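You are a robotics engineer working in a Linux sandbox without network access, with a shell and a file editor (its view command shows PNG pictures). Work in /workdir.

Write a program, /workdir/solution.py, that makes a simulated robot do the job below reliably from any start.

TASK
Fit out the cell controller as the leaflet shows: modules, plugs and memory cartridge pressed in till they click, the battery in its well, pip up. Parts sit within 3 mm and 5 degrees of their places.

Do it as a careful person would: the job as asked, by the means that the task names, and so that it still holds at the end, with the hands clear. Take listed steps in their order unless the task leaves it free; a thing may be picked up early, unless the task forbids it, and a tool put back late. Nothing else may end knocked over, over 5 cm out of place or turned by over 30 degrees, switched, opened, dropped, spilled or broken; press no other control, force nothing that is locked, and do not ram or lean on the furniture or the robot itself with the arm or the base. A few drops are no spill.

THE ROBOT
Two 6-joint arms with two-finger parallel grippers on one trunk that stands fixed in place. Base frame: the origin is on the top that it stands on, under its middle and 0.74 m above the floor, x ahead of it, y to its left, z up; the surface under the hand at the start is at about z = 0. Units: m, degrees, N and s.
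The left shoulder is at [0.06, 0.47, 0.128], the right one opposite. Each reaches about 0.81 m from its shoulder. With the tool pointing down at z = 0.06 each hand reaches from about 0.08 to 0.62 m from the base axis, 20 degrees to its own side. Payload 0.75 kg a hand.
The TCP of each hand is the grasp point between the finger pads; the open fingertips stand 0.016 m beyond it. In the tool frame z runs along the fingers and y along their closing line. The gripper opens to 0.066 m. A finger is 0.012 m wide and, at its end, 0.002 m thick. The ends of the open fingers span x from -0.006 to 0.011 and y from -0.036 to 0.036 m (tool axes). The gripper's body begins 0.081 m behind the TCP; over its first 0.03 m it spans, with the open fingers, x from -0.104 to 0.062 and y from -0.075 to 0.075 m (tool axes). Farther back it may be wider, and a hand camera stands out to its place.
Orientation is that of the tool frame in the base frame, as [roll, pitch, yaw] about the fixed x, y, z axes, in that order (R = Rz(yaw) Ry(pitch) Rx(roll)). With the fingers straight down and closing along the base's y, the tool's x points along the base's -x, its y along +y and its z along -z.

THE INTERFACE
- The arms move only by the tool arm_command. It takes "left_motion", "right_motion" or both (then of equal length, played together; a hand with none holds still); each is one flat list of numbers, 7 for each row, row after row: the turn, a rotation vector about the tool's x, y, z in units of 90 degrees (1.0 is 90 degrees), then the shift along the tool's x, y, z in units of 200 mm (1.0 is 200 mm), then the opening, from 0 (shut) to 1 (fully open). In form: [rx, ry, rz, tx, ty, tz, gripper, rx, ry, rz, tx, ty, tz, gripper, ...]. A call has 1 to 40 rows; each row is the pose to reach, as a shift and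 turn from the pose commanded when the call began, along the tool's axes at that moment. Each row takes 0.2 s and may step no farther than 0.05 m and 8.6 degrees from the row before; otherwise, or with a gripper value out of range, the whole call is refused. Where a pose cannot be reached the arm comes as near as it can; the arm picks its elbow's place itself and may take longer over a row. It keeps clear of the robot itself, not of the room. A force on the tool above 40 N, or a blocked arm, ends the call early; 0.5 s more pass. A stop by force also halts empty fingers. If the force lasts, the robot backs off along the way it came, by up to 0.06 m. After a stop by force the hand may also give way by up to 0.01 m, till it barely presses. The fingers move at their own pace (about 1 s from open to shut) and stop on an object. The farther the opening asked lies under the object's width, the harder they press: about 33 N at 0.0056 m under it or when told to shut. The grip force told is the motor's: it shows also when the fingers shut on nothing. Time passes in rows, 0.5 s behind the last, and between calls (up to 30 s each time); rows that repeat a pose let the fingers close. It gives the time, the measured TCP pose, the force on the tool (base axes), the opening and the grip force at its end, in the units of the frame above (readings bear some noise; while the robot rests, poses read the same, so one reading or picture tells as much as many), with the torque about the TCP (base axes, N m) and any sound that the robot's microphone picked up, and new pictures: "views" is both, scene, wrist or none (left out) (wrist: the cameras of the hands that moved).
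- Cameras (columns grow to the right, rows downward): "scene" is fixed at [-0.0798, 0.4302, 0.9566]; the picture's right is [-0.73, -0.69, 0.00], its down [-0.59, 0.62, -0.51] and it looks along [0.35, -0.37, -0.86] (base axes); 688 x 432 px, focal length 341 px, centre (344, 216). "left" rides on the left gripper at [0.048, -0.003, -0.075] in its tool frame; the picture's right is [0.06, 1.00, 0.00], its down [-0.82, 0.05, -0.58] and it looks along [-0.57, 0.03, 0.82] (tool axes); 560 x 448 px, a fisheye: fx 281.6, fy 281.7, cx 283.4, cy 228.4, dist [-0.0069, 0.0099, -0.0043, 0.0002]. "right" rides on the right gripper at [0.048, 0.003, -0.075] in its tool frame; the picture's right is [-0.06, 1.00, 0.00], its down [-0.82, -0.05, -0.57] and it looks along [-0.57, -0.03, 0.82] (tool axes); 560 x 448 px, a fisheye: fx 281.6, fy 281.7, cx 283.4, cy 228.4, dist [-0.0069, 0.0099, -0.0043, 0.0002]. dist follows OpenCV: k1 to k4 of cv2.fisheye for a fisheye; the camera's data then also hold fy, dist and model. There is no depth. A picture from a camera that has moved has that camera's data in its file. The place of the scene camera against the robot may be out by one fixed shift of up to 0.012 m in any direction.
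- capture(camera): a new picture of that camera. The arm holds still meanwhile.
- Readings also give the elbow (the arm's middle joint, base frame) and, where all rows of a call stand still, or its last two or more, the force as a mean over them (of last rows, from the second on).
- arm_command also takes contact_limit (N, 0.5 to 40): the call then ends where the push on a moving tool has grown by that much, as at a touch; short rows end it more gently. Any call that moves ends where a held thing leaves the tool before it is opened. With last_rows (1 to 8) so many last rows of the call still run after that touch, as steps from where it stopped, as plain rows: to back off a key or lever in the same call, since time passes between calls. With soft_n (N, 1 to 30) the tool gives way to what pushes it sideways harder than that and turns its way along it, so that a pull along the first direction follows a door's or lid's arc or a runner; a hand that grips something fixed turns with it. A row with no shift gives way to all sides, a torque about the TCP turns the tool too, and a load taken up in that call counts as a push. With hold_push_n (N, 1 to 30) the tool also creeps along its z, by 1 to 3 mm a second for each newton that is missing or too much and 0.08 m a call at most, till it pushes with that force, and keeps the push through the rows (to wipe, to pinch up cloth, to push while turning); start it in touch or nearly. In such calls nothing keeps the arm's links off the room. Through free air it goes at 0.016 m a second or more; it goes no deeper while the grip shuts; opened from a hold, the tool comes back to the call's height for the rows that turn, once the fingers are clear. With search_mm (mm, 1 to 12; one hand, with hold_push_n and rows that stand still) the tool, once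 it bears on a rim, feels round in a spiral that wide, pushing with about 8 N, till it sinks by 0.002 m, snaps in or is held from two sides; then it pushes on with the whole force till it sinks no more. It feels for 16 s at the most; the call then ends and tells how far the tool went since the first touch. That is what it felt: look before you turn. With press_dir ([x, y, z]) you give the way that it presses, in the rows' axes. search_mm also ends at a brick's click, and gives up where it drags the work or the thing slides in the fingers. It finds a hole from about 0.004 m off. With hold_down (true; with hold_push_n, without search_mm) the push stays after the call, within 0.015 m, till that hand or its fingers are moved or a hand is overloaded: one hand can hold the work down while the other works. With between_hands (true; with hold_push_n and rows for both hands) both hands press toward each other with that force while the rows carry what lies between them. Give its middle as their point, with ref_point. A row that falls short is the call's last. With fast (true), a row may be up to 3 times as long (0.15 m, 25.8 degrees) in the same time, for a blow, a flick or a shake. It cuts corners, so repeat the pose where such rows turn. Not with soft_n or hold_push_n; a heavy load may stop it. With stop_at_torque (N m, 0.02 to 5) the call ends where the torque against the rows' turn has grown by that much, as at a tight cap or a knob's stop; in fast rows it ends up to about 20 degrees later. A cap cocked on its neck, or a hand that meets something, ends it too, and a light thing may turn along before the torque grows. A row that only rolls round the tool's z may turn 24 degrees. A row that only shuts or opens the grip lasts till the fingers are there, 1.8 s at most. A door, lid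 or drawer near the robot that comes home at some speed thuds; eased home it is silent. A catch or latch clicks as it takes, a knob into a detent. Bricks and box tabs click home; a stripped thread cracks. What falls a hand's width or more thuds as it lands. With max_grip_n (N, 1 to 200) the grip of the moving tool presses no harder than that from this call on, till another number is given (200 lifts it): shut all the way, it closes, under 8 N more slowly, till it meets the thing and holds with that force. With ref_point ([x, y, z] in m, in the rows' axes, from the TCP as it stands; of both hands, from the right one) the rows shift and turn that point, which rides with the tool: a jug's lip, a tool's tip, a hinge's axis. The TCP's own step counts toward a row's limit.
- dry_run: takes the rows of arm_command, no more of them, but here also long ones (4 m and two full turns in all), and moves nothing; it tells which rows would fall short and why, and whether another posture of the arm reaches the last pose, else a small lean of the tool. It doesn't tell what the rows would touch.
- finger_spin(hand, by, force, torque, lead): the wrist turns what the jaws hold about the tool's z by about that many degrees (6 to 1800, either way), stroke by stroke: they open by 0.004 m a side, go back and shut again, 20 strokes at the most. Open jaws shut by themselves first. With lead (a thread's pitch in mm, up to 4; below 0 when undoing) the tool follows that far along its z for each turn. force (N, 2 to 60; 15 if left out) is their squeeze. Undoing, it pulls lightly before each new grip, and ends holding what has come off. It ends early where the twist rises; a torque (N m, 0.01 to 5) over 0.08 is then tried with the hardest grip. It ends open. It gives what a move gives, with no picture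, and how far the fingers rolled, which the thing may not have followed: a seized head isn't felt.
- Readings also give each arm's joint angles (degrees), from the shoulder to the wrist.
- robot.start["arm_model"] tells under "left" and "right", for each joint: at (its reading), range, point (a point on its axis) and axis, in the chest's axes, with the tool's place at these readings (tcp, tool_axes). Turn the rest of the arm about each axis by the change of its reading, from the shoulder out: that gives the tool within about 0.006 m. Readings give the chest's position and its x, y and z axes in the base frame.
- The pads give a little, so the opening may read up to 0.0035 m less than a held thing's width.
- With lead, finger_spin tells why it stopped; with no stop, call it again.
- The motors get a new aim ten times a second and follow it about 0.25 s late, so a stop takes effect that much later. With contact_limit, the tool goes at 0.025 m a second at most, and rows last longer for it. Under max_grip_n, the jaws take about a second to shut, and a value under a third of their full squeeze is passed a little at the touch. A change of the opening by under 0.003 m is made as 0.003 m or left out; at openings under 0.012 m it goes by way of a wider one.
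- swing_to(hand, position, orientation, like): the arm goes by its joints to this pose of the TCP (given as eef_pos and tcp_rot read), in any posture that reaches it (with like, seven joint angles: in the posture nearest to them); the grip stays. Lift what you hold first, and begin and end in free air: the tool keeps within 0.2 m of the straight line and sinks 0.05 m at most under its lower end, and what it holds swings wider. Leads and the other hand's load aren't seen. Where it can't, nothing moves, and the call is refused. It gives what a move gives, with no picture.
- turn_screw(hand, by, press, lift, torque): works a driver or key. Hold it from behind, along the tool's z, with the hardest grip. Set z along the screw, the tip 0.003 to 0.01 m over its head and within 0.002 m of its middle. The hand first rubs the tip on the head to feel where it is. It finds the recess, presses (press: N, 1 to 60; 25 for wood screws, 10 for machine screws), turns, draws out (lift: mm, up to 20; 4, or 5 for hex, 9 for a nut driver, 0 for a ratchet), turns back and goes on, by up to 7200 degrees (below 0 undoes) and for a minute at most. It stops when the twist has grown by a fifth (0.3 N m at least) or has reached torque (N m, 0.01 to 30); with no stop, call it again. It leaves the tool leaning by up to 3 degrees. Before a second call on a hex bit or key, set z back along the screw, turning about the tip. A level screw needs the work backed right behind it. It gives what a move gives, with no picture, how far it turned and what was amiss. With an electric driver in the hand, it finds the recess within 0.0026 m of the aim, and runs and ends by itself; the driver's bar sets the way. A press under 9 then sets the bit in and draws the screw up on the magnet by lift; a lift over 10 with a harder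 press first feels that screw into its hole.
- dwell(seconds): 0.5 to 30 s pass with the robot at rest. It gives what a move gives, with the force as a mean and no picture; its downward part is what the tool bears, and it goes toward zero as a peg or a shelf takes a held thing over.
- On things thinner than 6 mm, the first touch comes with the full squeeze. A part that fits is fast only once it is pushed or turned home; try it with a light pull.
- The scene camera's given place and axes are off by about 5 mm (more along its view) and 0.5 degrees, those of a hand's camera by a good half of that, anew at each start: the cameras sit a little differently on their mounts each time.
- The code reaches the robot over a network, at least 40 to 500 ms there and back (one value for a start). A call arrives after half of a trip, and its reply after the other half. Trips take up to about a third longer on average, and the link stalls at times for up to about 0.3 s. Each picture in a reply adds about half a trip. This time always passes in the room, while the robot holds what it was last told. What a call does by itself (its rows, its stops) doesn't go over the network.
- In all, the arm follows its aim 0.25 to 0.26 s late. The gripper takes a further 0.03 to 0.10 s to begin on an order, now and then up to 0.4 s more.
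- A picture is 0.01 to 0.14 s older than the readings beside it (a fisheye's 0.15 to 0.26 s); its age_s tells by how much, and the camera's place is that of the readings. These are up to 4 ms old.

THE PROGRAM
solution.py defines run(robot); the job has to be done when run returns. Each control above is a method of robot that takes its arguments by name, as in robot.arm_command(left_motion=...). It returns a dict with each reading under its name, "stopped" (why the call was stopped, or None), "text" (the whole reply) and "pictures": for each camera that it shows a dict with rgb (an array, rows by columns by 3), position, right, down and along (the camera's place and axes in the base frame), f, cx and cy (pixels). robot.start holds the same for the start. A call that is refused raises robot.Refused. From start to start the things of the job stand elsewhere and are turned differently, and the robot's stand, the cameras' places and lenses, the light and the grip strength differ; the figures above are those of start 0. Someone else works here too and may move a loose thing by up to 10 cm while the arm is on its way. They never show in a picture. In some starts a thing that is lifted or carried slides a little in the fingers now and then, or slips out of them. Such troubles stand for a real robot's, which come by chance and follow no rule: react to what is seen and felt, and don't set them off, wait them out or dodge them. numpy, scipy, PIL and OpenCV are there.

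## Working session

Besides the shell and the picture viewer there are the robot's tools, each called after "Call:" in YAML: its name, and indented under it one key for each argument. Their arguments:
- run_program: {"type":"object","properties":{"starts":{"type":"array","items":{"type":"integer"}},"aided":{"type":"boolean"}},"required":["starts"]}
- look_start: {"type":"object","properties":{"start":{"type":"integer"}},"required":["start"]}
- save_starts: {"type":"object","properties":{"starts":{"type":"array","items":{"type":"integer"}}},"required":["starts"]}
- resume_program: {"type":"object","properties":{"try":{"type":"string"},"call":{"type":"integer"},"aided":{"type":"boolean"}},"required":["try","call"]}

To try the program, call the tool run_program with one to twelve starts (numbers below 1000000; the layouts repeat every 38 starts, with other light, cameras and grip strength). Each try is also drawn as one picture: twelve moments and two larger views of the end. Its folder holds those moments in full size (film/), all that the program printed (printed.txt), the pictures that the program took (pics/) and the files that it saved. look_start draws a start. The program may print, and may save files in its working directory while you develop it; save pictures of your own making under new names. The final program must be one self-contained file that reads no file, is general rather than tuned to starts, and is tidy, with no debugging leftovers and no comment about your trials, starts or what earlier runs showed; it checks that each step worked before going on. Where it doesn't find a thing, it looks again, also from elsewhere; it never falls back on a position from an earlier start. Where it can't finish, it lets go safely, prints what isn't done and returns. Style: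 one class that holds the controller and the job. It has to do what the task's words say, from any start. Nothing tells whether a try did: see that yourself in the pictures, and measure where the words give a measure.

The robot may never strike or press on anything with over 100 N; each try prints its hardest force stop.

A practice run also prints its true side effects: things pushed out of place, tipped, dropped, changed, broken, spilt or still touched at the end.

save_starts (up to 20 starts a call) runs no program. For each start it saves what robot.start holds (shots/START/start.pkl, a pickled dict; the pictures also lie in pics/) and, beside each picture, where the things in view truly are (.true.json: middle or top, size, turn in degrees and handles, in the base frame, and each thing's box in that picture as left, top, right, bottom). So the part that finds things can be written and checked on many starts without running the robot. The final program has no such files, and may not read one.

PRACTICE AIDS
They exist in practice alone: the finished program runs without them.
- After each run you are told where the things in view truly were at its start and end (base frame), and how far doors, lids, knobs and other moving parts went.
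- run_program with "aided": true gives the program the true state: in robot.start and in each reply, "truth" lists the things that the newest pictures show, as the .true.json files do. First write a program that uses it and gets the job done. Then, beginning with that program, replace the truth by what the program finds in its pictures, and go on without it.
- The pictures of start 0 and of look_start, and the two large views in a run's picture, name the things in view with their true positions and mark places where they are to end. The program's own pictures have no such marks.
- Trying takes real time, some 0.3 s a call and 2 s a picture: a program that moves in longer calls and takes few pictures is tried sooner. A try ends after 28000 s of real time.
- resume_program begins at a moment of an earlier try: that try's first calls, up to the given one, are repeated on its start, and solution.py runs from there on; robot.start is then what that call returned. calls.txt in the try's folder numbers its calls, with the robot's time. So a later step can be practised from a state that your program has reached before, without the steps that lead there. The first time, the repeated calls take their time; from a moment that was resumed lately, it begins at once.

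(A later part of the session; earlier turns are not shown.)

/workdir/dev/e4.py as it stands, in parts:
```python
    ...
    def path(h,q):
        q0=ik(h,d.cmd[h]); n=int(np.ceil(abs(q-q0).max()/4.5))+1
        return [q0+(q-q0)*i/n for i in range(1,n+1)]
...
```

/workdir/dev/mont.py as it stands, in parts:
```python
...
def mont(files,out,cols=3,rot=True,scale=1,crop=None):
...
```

Call:
run_program:
  starts: [0,1,2,3,4,8]
  aided: true

```text
start 0: the program ran to its end; ended at 195 s after 52 calls; force stops 0; side effects: none; picture: runs/007_start0/film.png
truly, at the start (base frame, m): backup battery middle [0.47, 0.346, 0.013], turned 126.0 degrees; power module middle [0.181, 0.007, 0.022], turned -87.0 degrees; processor module middle [0.365, 0.306, 0.022], turned -152.0 degrees; input module middle [0.076, 0.302, 0.013], turned -165.0 degrees; output module middle [0.178, -0.238, 0.013], turned -92.0 degrees; analogue module middle [0.196, -0.329, 0.013], turned 157.0 degrees; safety module middle [0.431, -0.408, 0.013], turned -116.0 degrees; blue terminal plug middle [0.389, -0.287, 0.007], turned 132.0 degrees; red terminal plug middle [0.312, -0.299, 0.007], turned 101.0 degrees; green terminal plug middle [0.329, -0.358, 0.007], turned 161.0 degrees; yellow terminal plug middle [0.54, -0.245, 0.007], turned 106.0 degrees; orange supply plug middle [0.242, 0.211, 0.007], turned 87.0 degrees; memory cartridge middle [0.304, 0.217, 0.006], turned 34.0 degrees; leaflet middle [0.556, 0.091, 0.133], turned -86.0 degrees
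truly, at the end (base frame, m): power module middle [0.181, 0.007, 0.022], turned -87.0 degrees; processor module middle [0.365, 0.306, 0.022], turned -152.0 degrees; input module middle [0.076, 0.302, 0.013], turned -165.0 degrees; output module middle [0.178, -0.238, 0.013], turned -92.0 degrees; analogue module middle [0.196, -0.329, 0.013], turned 157.0 degrees; safety module middle [0.431, -0.408, 0.013], turned -116.0 degrees; blue terminal plug middle [0.389, -0.287, 0.007], turned 132.0 degrees; red terminal plug middle [0.312, -0.299, 0.007], turned 101.0 degrees; green terminal plug middle [0.329, -0.358, 0.007], turned 161.0 degrees; yellow terminal plug middle [0.54, -0.245, 0.007], turned 106.0 degrees; orange supply plug middle [0.242, 0.211, 0.007], turned 87.0 degrees; memory cartridge middle [0.304, 0.217, 0.006], turned 34.0 degrees
row 1 steps farther than a row can; nothing moved

start 1: the program ran to its end; ended at 214 s after 52 calls; force stops 0; side effects: none; picture: runs/007_start1/film.png
truly, at the start (base frame, m): backup battery middle [0.118, 0.17, 0.013], turned -84.0 degrees; power module middle [0.35, 0.156, 0.022], turned -74.0 degrees; processor module middle [0.43, 0.332, 0.022], turned -140.0 degrees; input module middle [0.284, 0.252, 0.013], turned 108.0 degrees; output module middle [0.287, -0.261, 0.013], turned 150.0 degrees; analogue module middle [0.407, -0.375, 0.013], turned 20.0 degrees; safety module middle [0.401, -0.189, 0.013], turned 74.0 degrees; blue terminal plug middle [0.393, -0.273, 0.007], turned 173.0 degrees; red terminal plug middle [0.253, 0.133, 0.007], turned 151.0 degrees; green terminal plug middle [0.124, -0.351, 0.007], turned -166.0 degrees; yellow terminal plug middle [0.329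, -0.464, 0.007], turned -9.0 degrees; orange supply plug middle [0.358, 0.282, 0.007], turned 57.0 degrees; memory cartridge middle [0.183, 0.244, 0.006], turned 109.0 degrees; leaflet middle [0.569, -0.033, 0.133], turned -92.0 degrees
truly, at the end (base frame, m): backup battery middle [0.118, 0.17, 0.013], turned -84.0 degrees; power module middle [0.35, 0.156, 0.022], turned -74.0 degrees; processor module middle [0.43, 0.332, 0.022], turned -140.0 degrees; input module middle [0.284, 0.252, 0.013], turned 108.0 degrees; output module middle [0.287, -0.261, 0.013], turned 150.0 degrees; analogue module middle [0.407, -0.375, 0.013], turned 20.0 degrees; safety module middle [0.401, -0.189, 0.013], turned 74.0 degrees; blue terminal plug middle [0.393, -0.273, 0.007], turned 173.0 degrees; red terminal plug middle [0.253, 0.133, 0.007], turned 151.0 degrees; green terminal plug middle [0.124, -0.351, 0.007], turned -166.0 degrees; yellow terminal plug middle [0.329, -0.464, 0.007], turned -9.0 degrees; orange supply plug middle [0.358, 0.282, 0.007], turned 57.0 degrees; memory cartridge middle [0.183, 0.244, 0.006], turned 109.0 degrees
row 7 steps farther than a row can; nothing moved

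start 2: the program ran to its end; ended at 216 s after 49 calls; force stops 0; side effects: none; picture: runs/007_start2/film.png
truly, at the start (base frame, m): backup battery middle [0.318, 0.112, 0.013], turned 52.0 degrees; power module middle [0.174, 0.329, 0.022], turned 76.0 degrees; processor module middle [0.376, 0.261, 0.022], turned 107.0 degrees; input module middle [0.169, 0.166, 0.013], turned 52.0 degrees; output module middle [0.423, -0.143, 0.013], turned -88.0 degrees; analogue module middle [0.23, -0.472, 0.013], turned 140.0 degrees; safety module middle [0.375, -0.401, 0.013], turned 133.0 degrees; blue terminal plug middle [0.313, -0.305, 0.007], turned -163.0 degrees; red terminal plug middle [0.413, -0.027, 0.007], turned 63.0 degrees; green terminal plug middle [0.41, -0.23, 0.007], turned 128.0 degrees; yellow terminal plug middle [0.314, -0.251, 0.007], turned -99.0 degrees; orange supply plug middle [0.398, 0.076, 0.007], turned -7.0 degrees; memory cartridge middle [0.383, 0.184, 0.006], turned 65.0 degrees; leaflet middle [0.617, -0.064, 0.133], turned -78.0 degrees
truly, at the end (base frame, m): backup battery middle [0.318, 0.112, 0.013], turned 52.0 degrees; power module middle [0.174, 0.329, 0.022], turned 76.0 degrees; processor module middle [0.376, 0.261, 0.022], turned 107.0 degrees; input module middle [0.169, 0.166, 0.013], turned 52.0 degrees; output module middle [0.423, -0.143, 0.013], turned -88.0 degrees; analogue module middle [0.23, -0.472, 0.013], turned 140.0 degrees; safety module middle [0.375, -0.401, 0.013], turned 133.0 degrees; blue terminal plug middle [0.313, -0.305, 0.007], turned -163.0 degrees; red terminal plug middle [0.413, -0.027, 0.007], turned 63.0 degrees; green terminal plug middle [0.41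, -0.23, 0.007], turned 128.0 degrees; yellow terminal plug middle [0.314, -0.251, 0.007], turned -99.0 degrees; orange supply plug middle [0.398, 0.076, 0.007], turned -7.0 degrees; memory cartridge middle [0.383, 0.184, 0.006], turned 65.0 degrees
row 7 steps farther than a row can; nothing moved

start 3: the program ran to its end; ended at 222 s after 53 calls; force stops 0; side effects: none; picture: runs/007_start3/film.png
truly, at the start (base frame, m): backup battery middle [0.381, 0.391, 0.013], turned -153.0 degrees; power module middle [0.279, 0.297, 0.022], turned 109.0 degrees; processor module middle [0.093, -0.086, 0.022], turned 22.0 degrees; input module middle [0.164, 0.03, 0.013], turned 102.0 degrees; output module middle [0.142, -0.341, 0.013], turned 12.0 degrees; analogue module middle [0.301, -0.401, 0.013], turned -29.0 degrees; safety module middle [0.191, -0.088, 0.013], turned -107.0 degrees; blue terminal plug middle [0.39, -0.132, 0.007], turned 126.0 degrees; red terminal plug middle [0.225, -0.304, 0.007], turned 95.0 degrees; green terminal plug middle [0.563, -0.405, 0.007], turned 51.0 degrees; yellow terminal plug middle [0.436, -0.432, 0.007], turned -150.0 degrees; orange supply plug middle [0.386, 0.021, 0.007], turned 123.0 degrees; memory cartridge middle [0.304, 0.208, 0.006], turned -65.0 degrees; leaflet middle [0.554, 0.01, 0.133], turned -86.0 degrees
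truly, at the end (base frame, m): backup battery middle [0.381, 0.391, 0.013], turned -153.0 degrees; power module middle [0.279, 0.297, 0.022], turned 109.0 degrees; processor module middle [0.093, -0.086, 0.022], turned 22.0 degrees; input module middle [0.164, 0.03, 0.013], turned 102.0 degrees; output module middle [0.142, -0.341, 0.013], turned 12.0 degrees; analogue module middle [0.301, -0.401, 0.013], turned -29.0 degrees; safety module middle [0.191, -0.088, 0.013], turned -107.0 degrees; blue terminal plug middle [0.39, -0.132, 0.007], turned 126.0 degrees; red terminal plug middle [0.225, -0.304, 0.007], turned 95.0 degrees; green terminal plug middle [0.563, -0.405, 0.007], turned 51.0 degrees; yellow terminal plug middle [0.436, -0.432, 0.007], turned -150.0 degrees; orange supply plug middle [0.386, 0.021, 0.007], turned 123.0 degrees; memory cartridge middle [0.304, 0.208, 0.006], turned -65.0 degrees
row 7 steps farther than a row can; nothing moved

start 4: the program ran to its end; ended at 212 s after 52 calls; force stops 0; side effects: none; picture: runs/007_start4/film.png
truly, at the start (base frame, m): backup battery middle [0.181, 0.121, 0.013], turned 48.0 degrees; power module middle [0.533, 0.409, 0.022], turned -153.0 degrees; processor module middle [0.1, 0.333, 0.022], turned 12.0 degrees; input module middle [0.347, 0.334, 0.013], turned -6.0 degrees; output module middle [0.18, -0.028, 0.013], turned -95.0 degrees; analogue module middle [0.434, 0.05, 0.013], turned 103.0 degrees; safety module middle [0.421, 0.153, 0.013], turned -16.0 degrees; blue terminal plug middle [0.242, -0.215, 0.007], turned -16.0 degrees; red terminal plug middle [0.387, -0.047, 0.007], turned -95.0 degrees; green terminal plug middle [0.303, -0.158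, 0.007], turned -82.0 degrees; yellow terminal plug middle [0.209, -0.16, 0.007], turned -107.0 degrees; orange supply plug middle [0.268, 0.484, 0.007], turned 48.0 degrees; memory cartridge middle [0.186, 0.311, 0.006], turned 13.0 degrees; leaflet middle [0.605, -0.036, 0.133], turned -88.0 degrees
truly, at the end (base frame, m): backup battery middle [0.181, 0.121, 0.013], turned 48.0 degrees; power module middle [0.533, 0.409, 0.022], turned -153.0 degrees; processor module middle [0.1, 0.333, 0.022], turned 12.0 degrees; input module middle [0.347, 0.334, 0.013], turned -6.0 degrees; output module middle [0.18, -0.028, 0.013], turned -95.0 degrees; analogue module middle [0.434, 0.05, 0.013], turned 103.0 degrees; safety module middle [0.421, 0.153, 0.013], turned -16.0 degrees; blue terminal plug middle [0.242, -0.215, 0.007], turned -16.0 degrees; red terminal plug middle [0.387, -0.047, 0.007], turned -95.0 degrees; green terminal plug middle [0.303, -0.158, 0.007], turned -82.0 degrees; yellow terminal plug middle [0.209, -0.16, 0.007], turned -107.0 degrees; orange supply plug middle [0.268, 0.484, 0.007], turned 48.0 degrees; memory cartridge middle [0.186, 0.311, 0.006], turned 13.0 degrees
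row 7 steps farther than a row can; nothing moved

start 8: the program ran to its end; ended at 214 s after 53 calls; force stops 0; side effects: none; picture: runs/007_start8/film.png
truly, at the start (base frame, m): backup battery middle [0.14, 0.181, 0.013], turned -172.0 degrees; power module middle [0.45, 0.458, 0.022], turned 26.0 degrees; processor module middle [0.375, 0.213, 0.022], turned -156.0 degrees; input module middle [0.41, 0.326, 0.013], turned 154.0 degrees; output module middle [0.11, -0.052, 0.013], turned -80.0 degrees; analogue module middle [0.211, -0.298, 0.013], turned -45.0 degrees; safety module middle [0.325, -0.248, 0.013], turned 163.0 degrees; blue terminal plug middle [0.328, 0.061, 0.007], turned 58.0 degrees; red terminal plug middle [0.379, -0.133, 0.007], turned -82.0 degrees; green terminal plug middle [0.377, -0.335, 0.007], turned -18.0 degrees; yellow terminal plug middle [0.297, -0.413, 0.007], turned 12.0 degrees; orange supply plug middle [0.081, 0.217, 0.007], turned -152.0 degrees; memory cartridge middle [0.167, 0.266, 0.006], turned 102.0 degrees; leaflet middle [0.556, 0.035, 0.133], turned -97.0 degrees
truly, at the end (base frame, m): backup battery middle [0.14, 0.181, 0.013], turned -172.0 degrees; power module middle [0.45, 0.458, 0.022], turned 26.0 degrees; processor module middle [0.375, 0.213, 0.022], turned -156.0 degrees; input module middle [0.41, 0.326, 0.013], turned 154.0 degrees; output module middle [0.11, -0.052, 0.013], turned -80.0 degrees; analogue module middle [0.211, -0.298, 0.013], turned -45.0 degrees; safety module middle [0.325, -0.248, 0.013], turned 163.0 degrees; blue terminal plug middle [0.328, 0.061, 0.007], turned 58.0 degrees; red terminal plug middle [0.379, -0.133, 0.007], turned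 -82.0 degrees; green terminal plug middle [0.377, -0.335, 0.007], turned -18.0 degrees; yellow terminal plug middle [0.297, -0.413, 0.007], turned 12.0 degrees; orange supply plug middle [0.081, 0.217, 0.007], turned -152.0 degrees; memory cartridge middle [0.167, 0.266, 0.006], turned 102.0 degrees
row 1 steps farther than a row can; nothing moved
```

```bash
cd /workdir; ls; ls dev runs tmp; cat dev/base0.py
```

```text
dev
pics
runs
shots
solution.py
start0
tmp
dev:
base0.py
e1.py
e2.py
e3.py
e4.py
fit0.py
mont.py
rackba.py
rackba2.py
vis0.py

runs:
002_start1
004_start0
005_start0
006_start1
006_start2
006_start3
007_start0
007_start1
007_start2
007_start3
007_start4
007_start8

tmp:
m.png
m1.png
m2.png
m3.png
rackba.pkl
scene0.png
scene1.png
wr.png
import numpy as np, pickle, time, os
from scipy.spatial.transform import Rotation as Rot
np.set_printoptions(precision=4, suppress=True, linewidth=200)

def pose(p, R):
    T = np.eye(4); T[:3,:3] = R; T[:3,3] = p; return T
def inv(T):
    return pose(-T[:3,:3].T@T[:3,3], T[:3,:3].T)
def rot(axis, deg):
    return Rot.from_euler(axis, deg, degrees=True).as_matrix()
DOWN = np.diag([-1.,1.,-1.])
def tool(p, yaw=0, pitch=0):
    "pitch>0: fingers swing towards yaw direction (camera side goes down)"
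    return pose(p, rot('z',yaw)@rot('y',-pitch)@DOWN)

class Dev:
    def __init__(s, robot):
        s.r = robot; s.last = robot.start; s.log=[('start',None,robot.start)]
        s.cmd = {h: s.meas(h) for h in ('left','right')}
        s.grip = {'left':1.,'right':1.}
        s.t0=time.time(); s.verbose=False
    def meas(s,h):
        return pose(s.last[h+'_eef_pos'], Rot.from_euler('xyz', s.last[h+'_tcp_rot'], degrees=True).as_matrix())
    def call(s,name,**kw):
        t=time.time()
        r = getattr(s.r,name)(**kw)
        s.log.append((name,kw,r,{h:s.cmd[h].copy() for h in s.cmd},time.time()-t))
        if 'left_eef_pos' in r: s.last = r
        return r
    def move(s,h,T,grip=None,step=0.03,astep=6,hold=0,**kw):
        if grip is not None: s.grip[h]=grip
        D = inv(s.cmd[h])@T
        rv = Rot.from_matrix(D[:3,:3]).as_rotvec(degrees=True)
        n = max(1,int(np.ceil(max(np.linalg.norm(D[:3,3])/step, np.linalg.norm(rv)/astep))))
        rows=[]
        for i in list(range(1,n+1))+[n]*hold:
            rows += list(rv*i/n/90)+list(D[:3,3]*i/n/0.2)+[s.grip[h]]
        s.cmd[h]=T.copy()
        r = s.call('arm_command',**{h+'_motion':[float(x) for x in rows]},**kw)
        E = inv(T)@s.meas(h)
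        if s.verbose: print('move',h,T[:3,3],'err',(s.meas(h)[:3,3]-T[:3,3])*1000,Rot.from_matrix(E[:3,:3]).as_rotvec(degrees=True).round(1),'F',r[h+'_force'],'q',r[h+'_joint angles'],r['stopped'],'t',r['t'],'real %.1f'%s.log[-1][4])
        return r
    def save(s,name='log.pkl'):
        pickle.dump(s.log,open(name,'wb'))
SH={'left':np.array([0.06,0.47,0.128]),'right':np.array([0.06,-0.47,0.128])}
def azim(h,p): return np.degrees(np.arctan2(p[1]-SH[h][1],p[0]-SH[h][0]))
def truth(r,name):
    return [t for t in r['truth'] if t['name']==name][0]
RTOOL=np.array([[0,0,1.],[0,1,0],[-1,0,0]])
SG={'left':np.array([-1,1,1,-1,1,-1.]),'right':np.ones(6)}
def _r(ax,a):
    c,s=np.cos(np.radians(a)),np.sin(np.radians(a))
    return np.array([[1,0,0],[0,c,-s],[0,s,c]] if ax==0 else [[c,0,s],[0,1,0],[-s,0,c]] if ax==1 else [[c,-s,0],[s,c,0],[0,0,1]])
def chain(h,q):
    "q in canonical signs; returns joint points, axes, tool pose"
    p=SH[h].copy(); R=np.eye(3); pts=[];axs=[]
    for ax,a,link in zip((2,1,1,0,1,0),(q[0],q[1],q[2]-90,q[3],q[4],q[5]),((0,0,0),(.05955,0,.3),(.3,0,0),(0,0,0),(0,0,0),(.1997,0,0))):
        pts.append(p);axs.append(R[:,ax]); R=R@_r(ax,a); p=p+R@link
    return np.array(pts),np.array(axs),pose(p,R@RTOOL)
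def fk(h,q): return chain(h,q)[2]
def qread(r,h): return np.delete(np.array(r[h+'_joint angles']),2)*SG[h]
def ik(h,T):
    w=T[:3,3]-0.1997*T[:3,2]-SH[h]; q1=np.degrees(np.arctan2(w[1],w[0])); r=np.hypot(w[0],w[1]); d=np.hypot(r,w[2])
    a=np.hypot(.05955,.3); c=(a*a+d*d-.09)/(2*a*d)
    if abs(c)>1: return None
    up=np.degrees(np.arctan2(r,w[2])-np.arccos(c)); q2=up-np.degrees(np.arctan2(.05955,.3))
    q3=np.degrees(np.arctan2(r-a*np.sin(np.radians(up)),w[2]-a*np.cos(np.radians(up))))-q2
    M=(_r(2,q1)@_r(1,q2+q3-90)).T@T[:3,:3]@RTOOL.T
    q5=np.degrees(np.arccos(np.clip(M[0,0],-1,1))); q4=np.degrees(np.arctan2(M[1,0],-M[2,0])); q6=np.degrees(np.arctan2(M[0,1],M[0,2]))
    return np.array([q1,q2,q3,q4,q5,q6])
def rpy(T): return [float(x) for x in Rot.from_matrix(T[:3,:3]).as_euler('xyz',degrees=True)]
```

```bash
cd /workdir; cat dev/vis0.py dev/fit0.py dev/rackba.py dev/e4.py dev/mont.py
```

```text
import numpy as np, cv2, pickle, json
from scipy.spatial.transform import Rotation as Rot
from base0 import *
def camT(p): return pose(np.array(p['position']),np.array([p['right'],p['down'],p['along']]).T)
def orth(T):
    u,s,vt=np.linalg.svd(T[:3,:3]); return pose(T[:3,3],u@vt)
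def proj(p,Pc):
    r=np.hypot(Pc[...,0],Pc[...,1])+1e-12; th=np.arctan2(r,Pc[...,2]); k=p['dist']; t2=th*th
    d=th*(1+t2*(k[0]+t2*(k[1]+t2*(k[2]+t2*k[3]))))
    return np.stack([p['cx']+p['f']*d*Pc[...,0]/r,p['cy']+p['fy']*d*Pc[...,1]/r],-1)
def rays(p,uv):
    x=(uv[...,0]-p['cx'])/p['f']; y=(uv[...,1]-p['cy'])/p['fy']; d=np.hypot(x,y)+1e-12; th=d.copy(); k=p['dist']
    for _ in range(5):
        t2=th*th; th=d/(1+t2*(k[0]+t2*(k[1]+t2*(k[2]+t2*k[3]))))
    return np.stack([np.sin(th)*x/d,np.sin(th)*y/d,np.cos(th)],-1)
def ap(T,P): return P@T[:3,:3].T+T[:3,3]
def loadpics(run):
    L=pickle.load(open(f'{run}/log.pkl','rb'))
    out=[]
    last=None
    for i,l in enumerate(L):
        if 'left_eef_pos' in l[2]: last=l[2]
        for c,p in l[2].get('pictures',{}).items():
            if c!='scene': out.append(dict(p,hand=c,i=i,reply=last))
    return out
def ortho(p,Tcw,xr,yr,z,res):
    "Tcw: model->camera"
    X,Y=np.meshgrid(np.arange(xr[0],xr[1],res),np.arange(yr[1],yr[0],-res))
    uv=proj(p,ap(Tcw,np.stack([X,Y,X*0+z],-1))).astype(np.float32)
    return cv2.remap(p['rgb'],uv[...,0],uv[...,1],cv2.INTER_CUBIC)
def save(name,rgb): cv2.imwrite(name,rgb[...,::-1])
from vis0 import *
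from scipy.optimize import least_squares
def rect(x0,x1,y0,y1,z):
    c=[(x0,y0,z),(x1,y0,z),(x1,y1,z),(x0,y1,z)]
    return [(c[i],c[(i+1)%4]) for i in range(4)]
def hidden(P,eye,boxes,eps=4e-4):
    "P (n,3), boxes (m,2,3)"
    d=eye-P; d=d/np.linalg.norm(d,axis=1,keepdims=True); d=np.where(abs(d)<1e-9,1e-9,d)
    a=(boxes[None,:,0]+eps-P[:,None])/d[:,None]; b=(boxes[None,:,1]-eps-P[:,None])/d[:,None]
    lo=np.minimum(a,b).max(-1); hi=np.maximum(a,b).min(-1)
    return ((hi>lo)&(hi>0)).any(1)
def edge_search(img,uv,tan,R,sig=None):
    n=np.stack([-tan[:,1],tan[:,0]],1)
    s=np.arange(-R-1,R+1.01,0.5)
    prof=0
    for t in (-1.5,0,1.5):
        q=(uv[:,None]+s[None,:,None]*n[:,None]+t*tan[:,None]).astype(np.float32)
        prof=prof+cv2.remap(img,q[...,0],q[...,1],cv2.INTER_CUBIC)/3
    g=np.linalg.norm(prof[:,2:]-prof[:,:-2],axis=-1); s=s[1:-1]
    pk=(g[:,1:-1]>=g[:,:-2])&(g[:,1:-1]>g[:,2:])
    sc=g[:,1:-1]*pk*np.exp(-0.5*(s[1:-1]/(sig or R))**2)
    k=sc.argmax(1)+1; i=np.arange(len(uv))
    a,b,c=g[i,k-1],g[i,k],g[i,k+1]
    off=s[k]+0.5*0.5*(a-c)/np.minimum(a-2*b+c,-1e-6)
    return uv+off[:,None]*n,n,b*(sc.max(1)>0)
def dpose(x): return pose(x[:3],Rot.from_rotvec(x[3:6]).as_matrix())
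def fingermask(p):
    g=cv2.GaussianBlur(p['rgb'],(0,0),1.5).max(-1)
    m=(g<38).astype(np.uint8)
    m=cv2.morphologyEx(m,cv2.MORPH_OPEN,np.ones((7,7)))
    n,l=cv2.connectedComponents(m)
    keep=set(np.r_[l[0],l[-1],l[:,0],l[:,-1]])-{0}
    return cv2.dilate(np.isin(l,list(keep)).astype(np.uint8),np.ones((11,11)))>0
def draw(p,T,P,S=3,col=(255,255,0),im=None):
    if im is None: im=cv2.resize(p['rgb'],None,fx=S,fy=S,interpolation=cv2.INTER_CUBIC)
    for u,v in proj(p,ap(T,P)):
        cv2.circle(im,(int((u+.5)*S*16-8),int((v+.5)*S*16-8)),16,col,-1,cv2.LINE_AA,4)
    return im
from fit0 import *
WID=np.array([44,44,26,26,26,26.])
def centres(g):
    e=np.r_[0,np.cumsum(WID+g)]; c=e[:-1]+WID/2; return c-(e[-1]-g)/2
def find_rack(p,T=None):
    res=0.002
    W=pose([0.28,0,0],rot('z',-90))
    T=orth(camT(p)) if T is None else T
    im=ortho(p,inv(T)@W,(-.35,.35),(-.25,.12),0.018,res).astype(np.float32)+4
    r,g,b=np.moveaxis(im/im.sum(-1,keepdims=True),-1,0)
    maps=[b-g,r-g,g-np.maximum(r,b),np.minimum(r,g)-b]
    maps=[cv2.blur(np.clip(m,0,.15),(7,3)) for m in maps]
    best=(0,)
    for yaw in range(-24,25,2):
        for sc in (.9,.95,1,1.05,1.1):
            u=np.array([np.cos(np.radians(yaw)),-np.sin(np.radians(yaw))])*sc*0.031/res
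            tot=1
            for k,m in enumerate(maps):
                d=u*(k-1.5)
                tot=tot*(cv2.warpAffine(m,np.array([[1,0,-d[0]],[0,1,-d[1]]]),m.shape[::-1])+0.003)
            _,v,_,loc=cv2.minMaxLoc(tot)
            if v>best[0]: best=(v,yaw,sc,loc)
    v,yaw,sc,loc=best
    c=np.array([-.35+loc[0]*res,.12-loc[1]*res,0.018])
    c=ap(W,c); c=T[:3,3]+(c-T[:3,3])/sc
    R=W[:3,:3]@rot('z',yaw)
    return inv(T)@pose(c-R@np.array([0.049,-0.035,0.018]),R),v**.25
G0=dict(g=5,zt=18,ly0=-39.5,ly1=-30.5,lm=1,px=135,py0=-54,py1=44,zp=2,bx=116,by0=-43,by1=34,cl=0.5,zc=16,zf=6,cx=6,cy0=10,cy1=18,cz=11)
def model(G,step=5):
    c=centres(G['g']); S=[];tag=[]
    def add(s,t): S.extend(s); tag.extend([t]*len(s))
    for x,w in zip(c,WID):
        add(rect(x-w/2+G['lm'],x+w/2-G['lm'],G['ly0'],G['ly1'],G['zt']),0)
        h=w/2+G['cl'];k=26+G['cl']
        add(rect(x-h,x+h,-k,k,G['zc']),1)
        add(rect(x-h,x+h,-k,k,G['zf']),2)
        add(rect(x-G['cx'],x+G['cx'],G['cy0'],G['cy1'],G['cz']),3)
    add(rect(-G['px'],G['px'],G['py0'],G['py1'],G['zp']),4)
    add(rect(-G['bx'],G['bx'],G['by0'],G['by1'],G['zt']),5)
    B=[((-G['bx'],G['by0'],0),(G['bx'],-26-G['cl'],G['zc'])),((-G['bx'],26+G['cl'],0),(G['bx'],G['by1'],G['zc'])),
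       ((-G['bx'],G['by0'],0),(G['bx'],-28.5,G['zt'])),((-G['bx'],28.5,0),(G['bx'],G['by1'],G['zt']))]
    lo=np.r_[-G['bx'],c+WID/2+G['cl']]; hi=np.r_[c-WID/2-G['cl'],G['bx']]
    for a,b in zip(lo,hi):
        B.append(((a,-27,0),(b,27,G['zc']))); B.append(((a+1.2,-27,0),(b-1.2,27,G['zt'])))
    return np.array(S,float)/1000,np.array(tag),np.array(B,float)/1000
S0,_,_=model(G0)
idx=[];fr=[]
for i,s in enumerate(S0):
    L=np.linalg.norm(s[1]-s[0]); n=max(1,int((L-0.003)/0.003))
    idx+=[i]*n; fr+=list(0.5+(np.arange(n)-(n-1)/2)*0.003/L)
idx=np.array(idx);fr=np.array(fr)[:,None]
def points(G):
    S,tag,B=model(G); return S[idx,0]*(1-fr)+S[idx,1]*fr,S[idx,1]-S[idx,0],tag[idx],B
def measure(p,T,G,R,tags):
    P,D,tag,B=points(G)
    uv=proj(p,ap(T,P)); t=proj(p,ap(T,P+D*1e-3))-uv; t/=np.linalg.norm(t,axis=1,keepdims=True)
    ok=(uv[:,0]>8)&(uv[:,0]<552)&(uv[:,1]>8)&(uv[:,1]<440)&np.isin(tag,tags)
    ok[ok]&=~p['mask'][uv[ok,1].astype(int),uv[ok,0].astype(int)]
    ok&=~hidden(P,inv(T)[:3,3],B,1e-4)
    i=np.where(ok)[0]
    q,n,g=edge_search(p['img'],uv[i],t[i],R)
    k=g>2
    return i[k],q[k],n[k],tag[i[k]]
def prep(p):
    p['mask']=fingermask(p); p['img']=cv2.GaussianBlur(p['rgb'].astype(np.float32),(0,0),0.7)
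if __name__=='__main__':
    P=loadpics('runs/005_start0')[-8:]
    Ts=[]
    for p in P:
        prep(p); T,v=find_rack(p); print(v)
        for R,tags in ((8,[0]),(6,[0]),(6,[0,4,1]),(4,[0,4,1,5]),(3,[0,1,4,5])):
            i,q,n,_=measure(p,T,G0,R,tags); X=points(G0)[0][i]
            f=lambda x:np.r_[((proj(p,ap(T@dpose(x),X))-q)*n).sum(1),x[3:5]*(300 if R>5 else 30)]
            T=T@dpose(least_squares(f,np.zeros(6),loss='cauchy',f_scale=R/3,x_scale=[.001]*3+[.01]*3).x)
        Ts.append(T)
    G=dict(G0); keys=[k for k in G if k not in('g','zt')]
    for R in (4,3,3,2,2,2):
        M=[measure(p,T,G,R,[0,1,2,3,4,5]) for p,T in zip(P,Ts)]
        def f(x,split=False):
            X=points(dict(G,**{k:G[k]+x[j] for j,k in enumerate(keys)}))[0]; x=x[len(keys):].reshape(-1,6)*[.001,.001,.001,.01,.01,.01]
            r=[((proj(p,ap(T@dpose(y),X[m[0]]))-m[1])*m[2]).sum(1) for p,T,m,y in zip(P,Ts,M,x)]
            return np.concatenate(r)
        x=least_squares(f,np.zeros(len(keys)+6*len(P)),loss='cauchy',f_scale=0.5).x
        r=f(x); tg=np.concatenate([m[3] for m in M])
        G.update({k:G[k]+x[j] for j,k in enumerate(keys)})
        Ts=[T@dpose(y) for T,y in zip(Ts,x[len(keys):].reshape(-1,6)*[.001,.001,.001,.01,.01,.01])]
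        print({k:round(float(v),2) for k,v in G.items()},[round(float(np.median(abs(r[tg==t]))),2) for t in range(6)])
    ims=[]
    for p,T,m in zip(P,Ts,M):
        Wr=orth(camT(p))@T
        print(p['hand'],Wr[:3,3]*1000,Rot.from_matrix(Wr[:3,:3]).as_euler('ZYX',degrees=True).round(2))
        ims.append(draw(p,T,points(G)[0][m[0]],2)[::-1,::-1])
    save('tmp/m.png',np.vstack([np.hstack([ims[2],ims[3]]),np.hstack([ims[5],ims[6]])]))
    pickle.dump((G,Ts),open('tmp/rackba.pkl','wb'))
def run(robot):
    d=Dev(robot); rng=np.random.default_rng(1)
    TR={t['name']:t for t in robot.start['truth']}
    lf=TR['leaflet']; a=np.radians(lf['yaw']+90); u=np.array([np.cos(a),np.sin(a),0])
    c=np.array([0.29,lf['centre'][1]*0.4,0])
    body=np.array([[x,y,z] for x in(-.104,.062) for y in(-.075,.075) for z in(-.081,-.14)]+[[0,0,.016]])
    def ok(h,q):
        T=fk(h,q); B=body@T[:3,:3].T+T[:3,3]
        return B[:,2].min()>0.07 and ((B-lf['centre'])@u+0.096-0.36*B[:,2]).max()<-0.03 and np.hypot(B[:,0],B[:,1]).min()>0.09
    def path(h,q):
        q0=ik(h,d.cmd[h]); n=int(np.ceil(abs(q-q0).max()/4.5))+1
        return [q0+(q-q0)*i/n for i in range(1,n+1)]
    def go(h,q,**kw):
        Q=path(h,q)+[q]; rows=[]
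        for k in Q:
            D=inv(d.cmd[h])@fk(h,k); rows+=list(Rot.from_matrix(D[:3,:3]).as_rotvec(degrees=True)/90)+list(D[:3,3]/.2)+[1.]
        d.cmd[h]=fk(h,q)
        return d.call('arm_command',**{h+'_motion':[float(x) for x in rows]},**kw)
    def swing(h,T):
        d.cmd[h]=T.copy(); d.call('swing_to',hand=h,position=[float(x) for x in T[:3,3]],orientation=rpy(T))
    try:
        swing('right',tool([0.25,-0.4,0.22],0,0)); swing('left',tool([0.25,0.4,0.22],0,0))
        for h,sg in (('left',1),('right',-1)):
            n=0
            for tries in range(20000):
                p=c+[rng.uniform(-.14,.1),sg*rng.uniform(-.08,.3),rng.uniform(.08,.28)]
                T=pose(p,rot('z',rng.uniform(-180,180))@rot('x',rng.uniform(-20,20))@rot('y',rng.uniform(-50,35))@DOWN)
                q=ik(h,T)
                if q is None or not(20<q[2]<150 and 15<q[4]<120 and abs(q[3])<80 and abs(q[5])<165): continue
                v=(c-T[:3,3]-T[:3,:3]@[.048,0,-.075])@T[:3,:3]; v/=np.linalg.norm(v)
                if v@[-.2,0,.98]<0.96 and not(v@[-.57,0,.82]>.97): continue
                Q=path(h,q)
                if len(Q)>30 or not all(ok(h,k) for k in Q): continue
                try: go(h,q,views='wrist')
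                except robot.Refused as e: print(e); break
                n+=1
                if n==28: break
            swing(h,tool([0.25,0.4*sg,0.22],0,0))
    finally:
        d.save()
import sys
from PIL import Image, ImageDraw
def mont(files,out,cols=3,rot=True,scale=1,crop=None):
    ims=[]
    for f in files:
        im=Image.open(f).convert('RGB') if isinstance(f,str) else Image.fromarray(f)
        if rot and im.size==(560,448): im=im.rotate(180)
        if crop: im=im.crop(crop)
        if scale!=1: im=im.resize((int(im.width*scale),int(im.height*scale)),Image.BICUBIC)
        if isinstance(f,str): ImageDraw.Draw(im).text((2,2),f.split('/')[-1],fill=(255,255,0))
        ims.append(im)
    w=max(i.width for i in ims);h=max(i.height for i in ims)
    W=Image.new('RGB',(w*min(cols,len(ims)),h*((len(ims)+cols-1)//cols)))
    for k,i in enumerate(ims): W.paste(i,(w*(k%cols),h*(k//cols)))
    W.save(out)
if __name__=='__main__':
    mont(sys.argv[3:],sys.argv[1],int(sys.argv[2]))
```

View /workdir/start0/pics/000_scene.png

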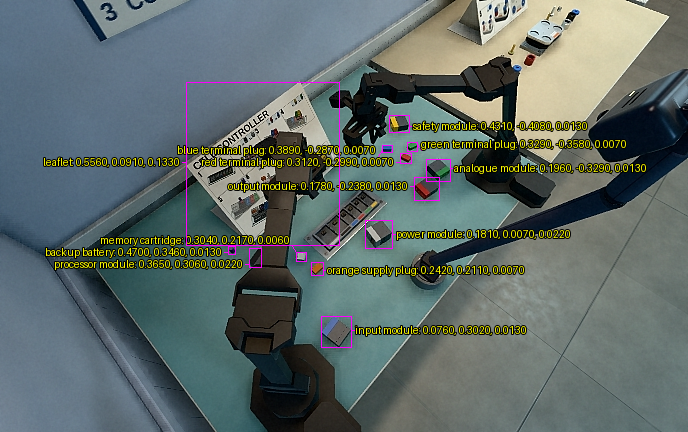

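```bash
cd /workdir; ls runs/005_start0/pics | head -60; cat shots/0/pics/000_scene.true.json | head -c 3000; ls runs/004_start0/pics
```

```text
000_left.json
000_left.png
000_right.json
000_right.png
000_scene.json
000_scene.png
005_left.json
005_left.png
006_left.json
006_left.png
008_left.json
008_left.png
009_left.json
009_left.png
016_left.json
016_left.png
017_left.json
017_left.png
019_left.json
019_left.png
020_left.json
020_left.png
026_left.json
026_left.png
028_left.json
028_left.png
029_left.json
029_left.png
031_left.json
031_left.png
038_right.json
038_right.png
039_right.json
039_right.png
041_right.json
041_right.png
042_right.json
042_right.png
049_right.json
049_right.png
050_right.json
050_right.png
051_right.json
051_right.png
053_right.json
053_right.png
059_right.json
059_right.png
060_right.json
060_right.png
061_right.json
061_right.png
063_right.json
063_right.png
066_right.json
066_right.png
067_right.json
067_right.png
068_right.json
068_right.png
{"time_s": 0.0, "things": [{"name": "backup battery", "centre": [0.47, 0.346, 0.013], "size": [0.014, 0.014, 0.025], "yaw": 126.0, "tilt": 0, "foot_top_z": [0.0, 0.025], "box": [228, 246, 235, 254]}, {"name": "power module", "centre": [0.181, 0.007, 0.022], "size": [0.044, 0.052, 0.058], "yaw": -87.0, "tilt": 90, "foot_top_z": [0.0, 0.044], "box": [365, 220, 392, 248]}, {"name": "processor module", "centre": [0.365, 0.306, 0.022], "size": [0.044, 0.052, 0.058], "yaw": -152.0, "tilt": 90, "foot_top_z": [0.0, 0.044], "box": [249, 248, 261, 267]}, {"name": "input module", "centre": [0.076, 0.302, 0.013], "size": [0.026, 0.052, 0.058], "yaw": -165.0, "tilt": 90, "foot_top_z": [0.0, 0.026], "box": [321, 316, 351, 347]}, {"name": "output module", "centre": [0.178, -0.238, 0.013], "size": [0.026, 0.052, 0.058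], "yaw": -92.0, "tilt": 90, "foot_top_z": [0.0, 0.026], "box": [414, 177, 439, 200]}, {"name": "analogue module", "centre": [0.196, -0.329, 0.013], "size": [0.026, 0.052, 0.058], "yaw": 157.0, "tilt": 90, "foot_top_z": [0.0, 0.026], "box": [426, 159, 450, 181]}, {"name": "safety module", "centre": [0.431, -0.408, 0.013], "size": [0.026, 0.052, 0.058], "yaw": -116.0, "tilt": 90, "foot_top_z": [0.0, 0.026], "box": [389, 115, 409, 132]}, {"name": "blue terminal plug", "centre": [0.389, -0.287, 0.007], "size": [0.014, 0.032, 0.02], "yaw": 132.0, "tilt": 90, "foot_top_z": [0.0, 0.014], "box": [382, 145, 392, 152]}, {"name": "red terminal plug", "centre": [0.312, -0.299, 0.007], "size": [0.014, 0.032, 0.02], "yaw": 101.0, "tilt": 90, "foot_top_z": [0.0, 0.014], "box": [400, 153, 411, 163]}, {"name": "green terminal plug", "centre": [0.329, -0.358, 0.007], "size": [0.014, 0.032, 0.02], "yaw": 161.0, "tilt": 90, "foot_top_z": [0.0, 0.014], "box": [407, 142, 417, 151]}, {"name": "yellow terminal plug", "centre": [0.54, -0.245, 0.007], "size": [0.014, 0.032, 0.02], "yaw": 106.0, "tilt": 90, "foot_top_z": [0.0, 0.014]}, {"name": "orange supply plug", "centre": [0.242, 0.211, 0.007], "size": [0.03, 0.014, 0.02], "yaw": 87.0, "tilt": 90, "foot_top_z": [0.0, 0.014], "box": [311, 262, 323, 275]}, {"name": "memory cartridge", "centre": [0.304, 0.217, 0.006], "size": [0.012, 0.022, 0.026], "yaw": 34.0, "tilt": 90, "foot_top_z": [0.0, 0.012], "box": [296, 252, 306, 261]}, {"name": "leaflet", "centre": [0.556, 0.091, 0.133], "size": [0.42, 0.193, 0.265], "yaw": -86.0, "tilt": 0, "foot_top_z": [0.0, 0.265], "box": [186, 82, 339, 245]}]}000_left.json
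000_left.png
000_right.json
000_right.png
000_scene.json
000_scene.png
005_left.json
005_left.png
006_left.json
006_left.png
007_left.json
007_left.png
008_left.json
008_left.png
010_left.json
010_left.png
011_left.json
011_left.png
012_left.json
012_left.png
014_left.json
014_left.png
```

```bash
cd /workdir; python3 - <<'E'
import sys; sys.path.insert(0,'dev')
from mont import mont
import glob
f=sorted(glob.glob('runs/004_start0/pics/0*_left.png'))[1:]
mont([f[1],f[2],f[5],f[6]],'tmp/m.png',2,scale=1.4)
f=sorted(glob.glob('runs/005_start0/pics/0*_left.png'))[1:13]
g=sorted(glob.glob('runs/005_start0/pics/0*_right.png'))[1:13]
mont(f+g,'tmp/m1.png',6,crop=(150,60,410,320),scale=1.2)
E
```

```text
(no output)
```

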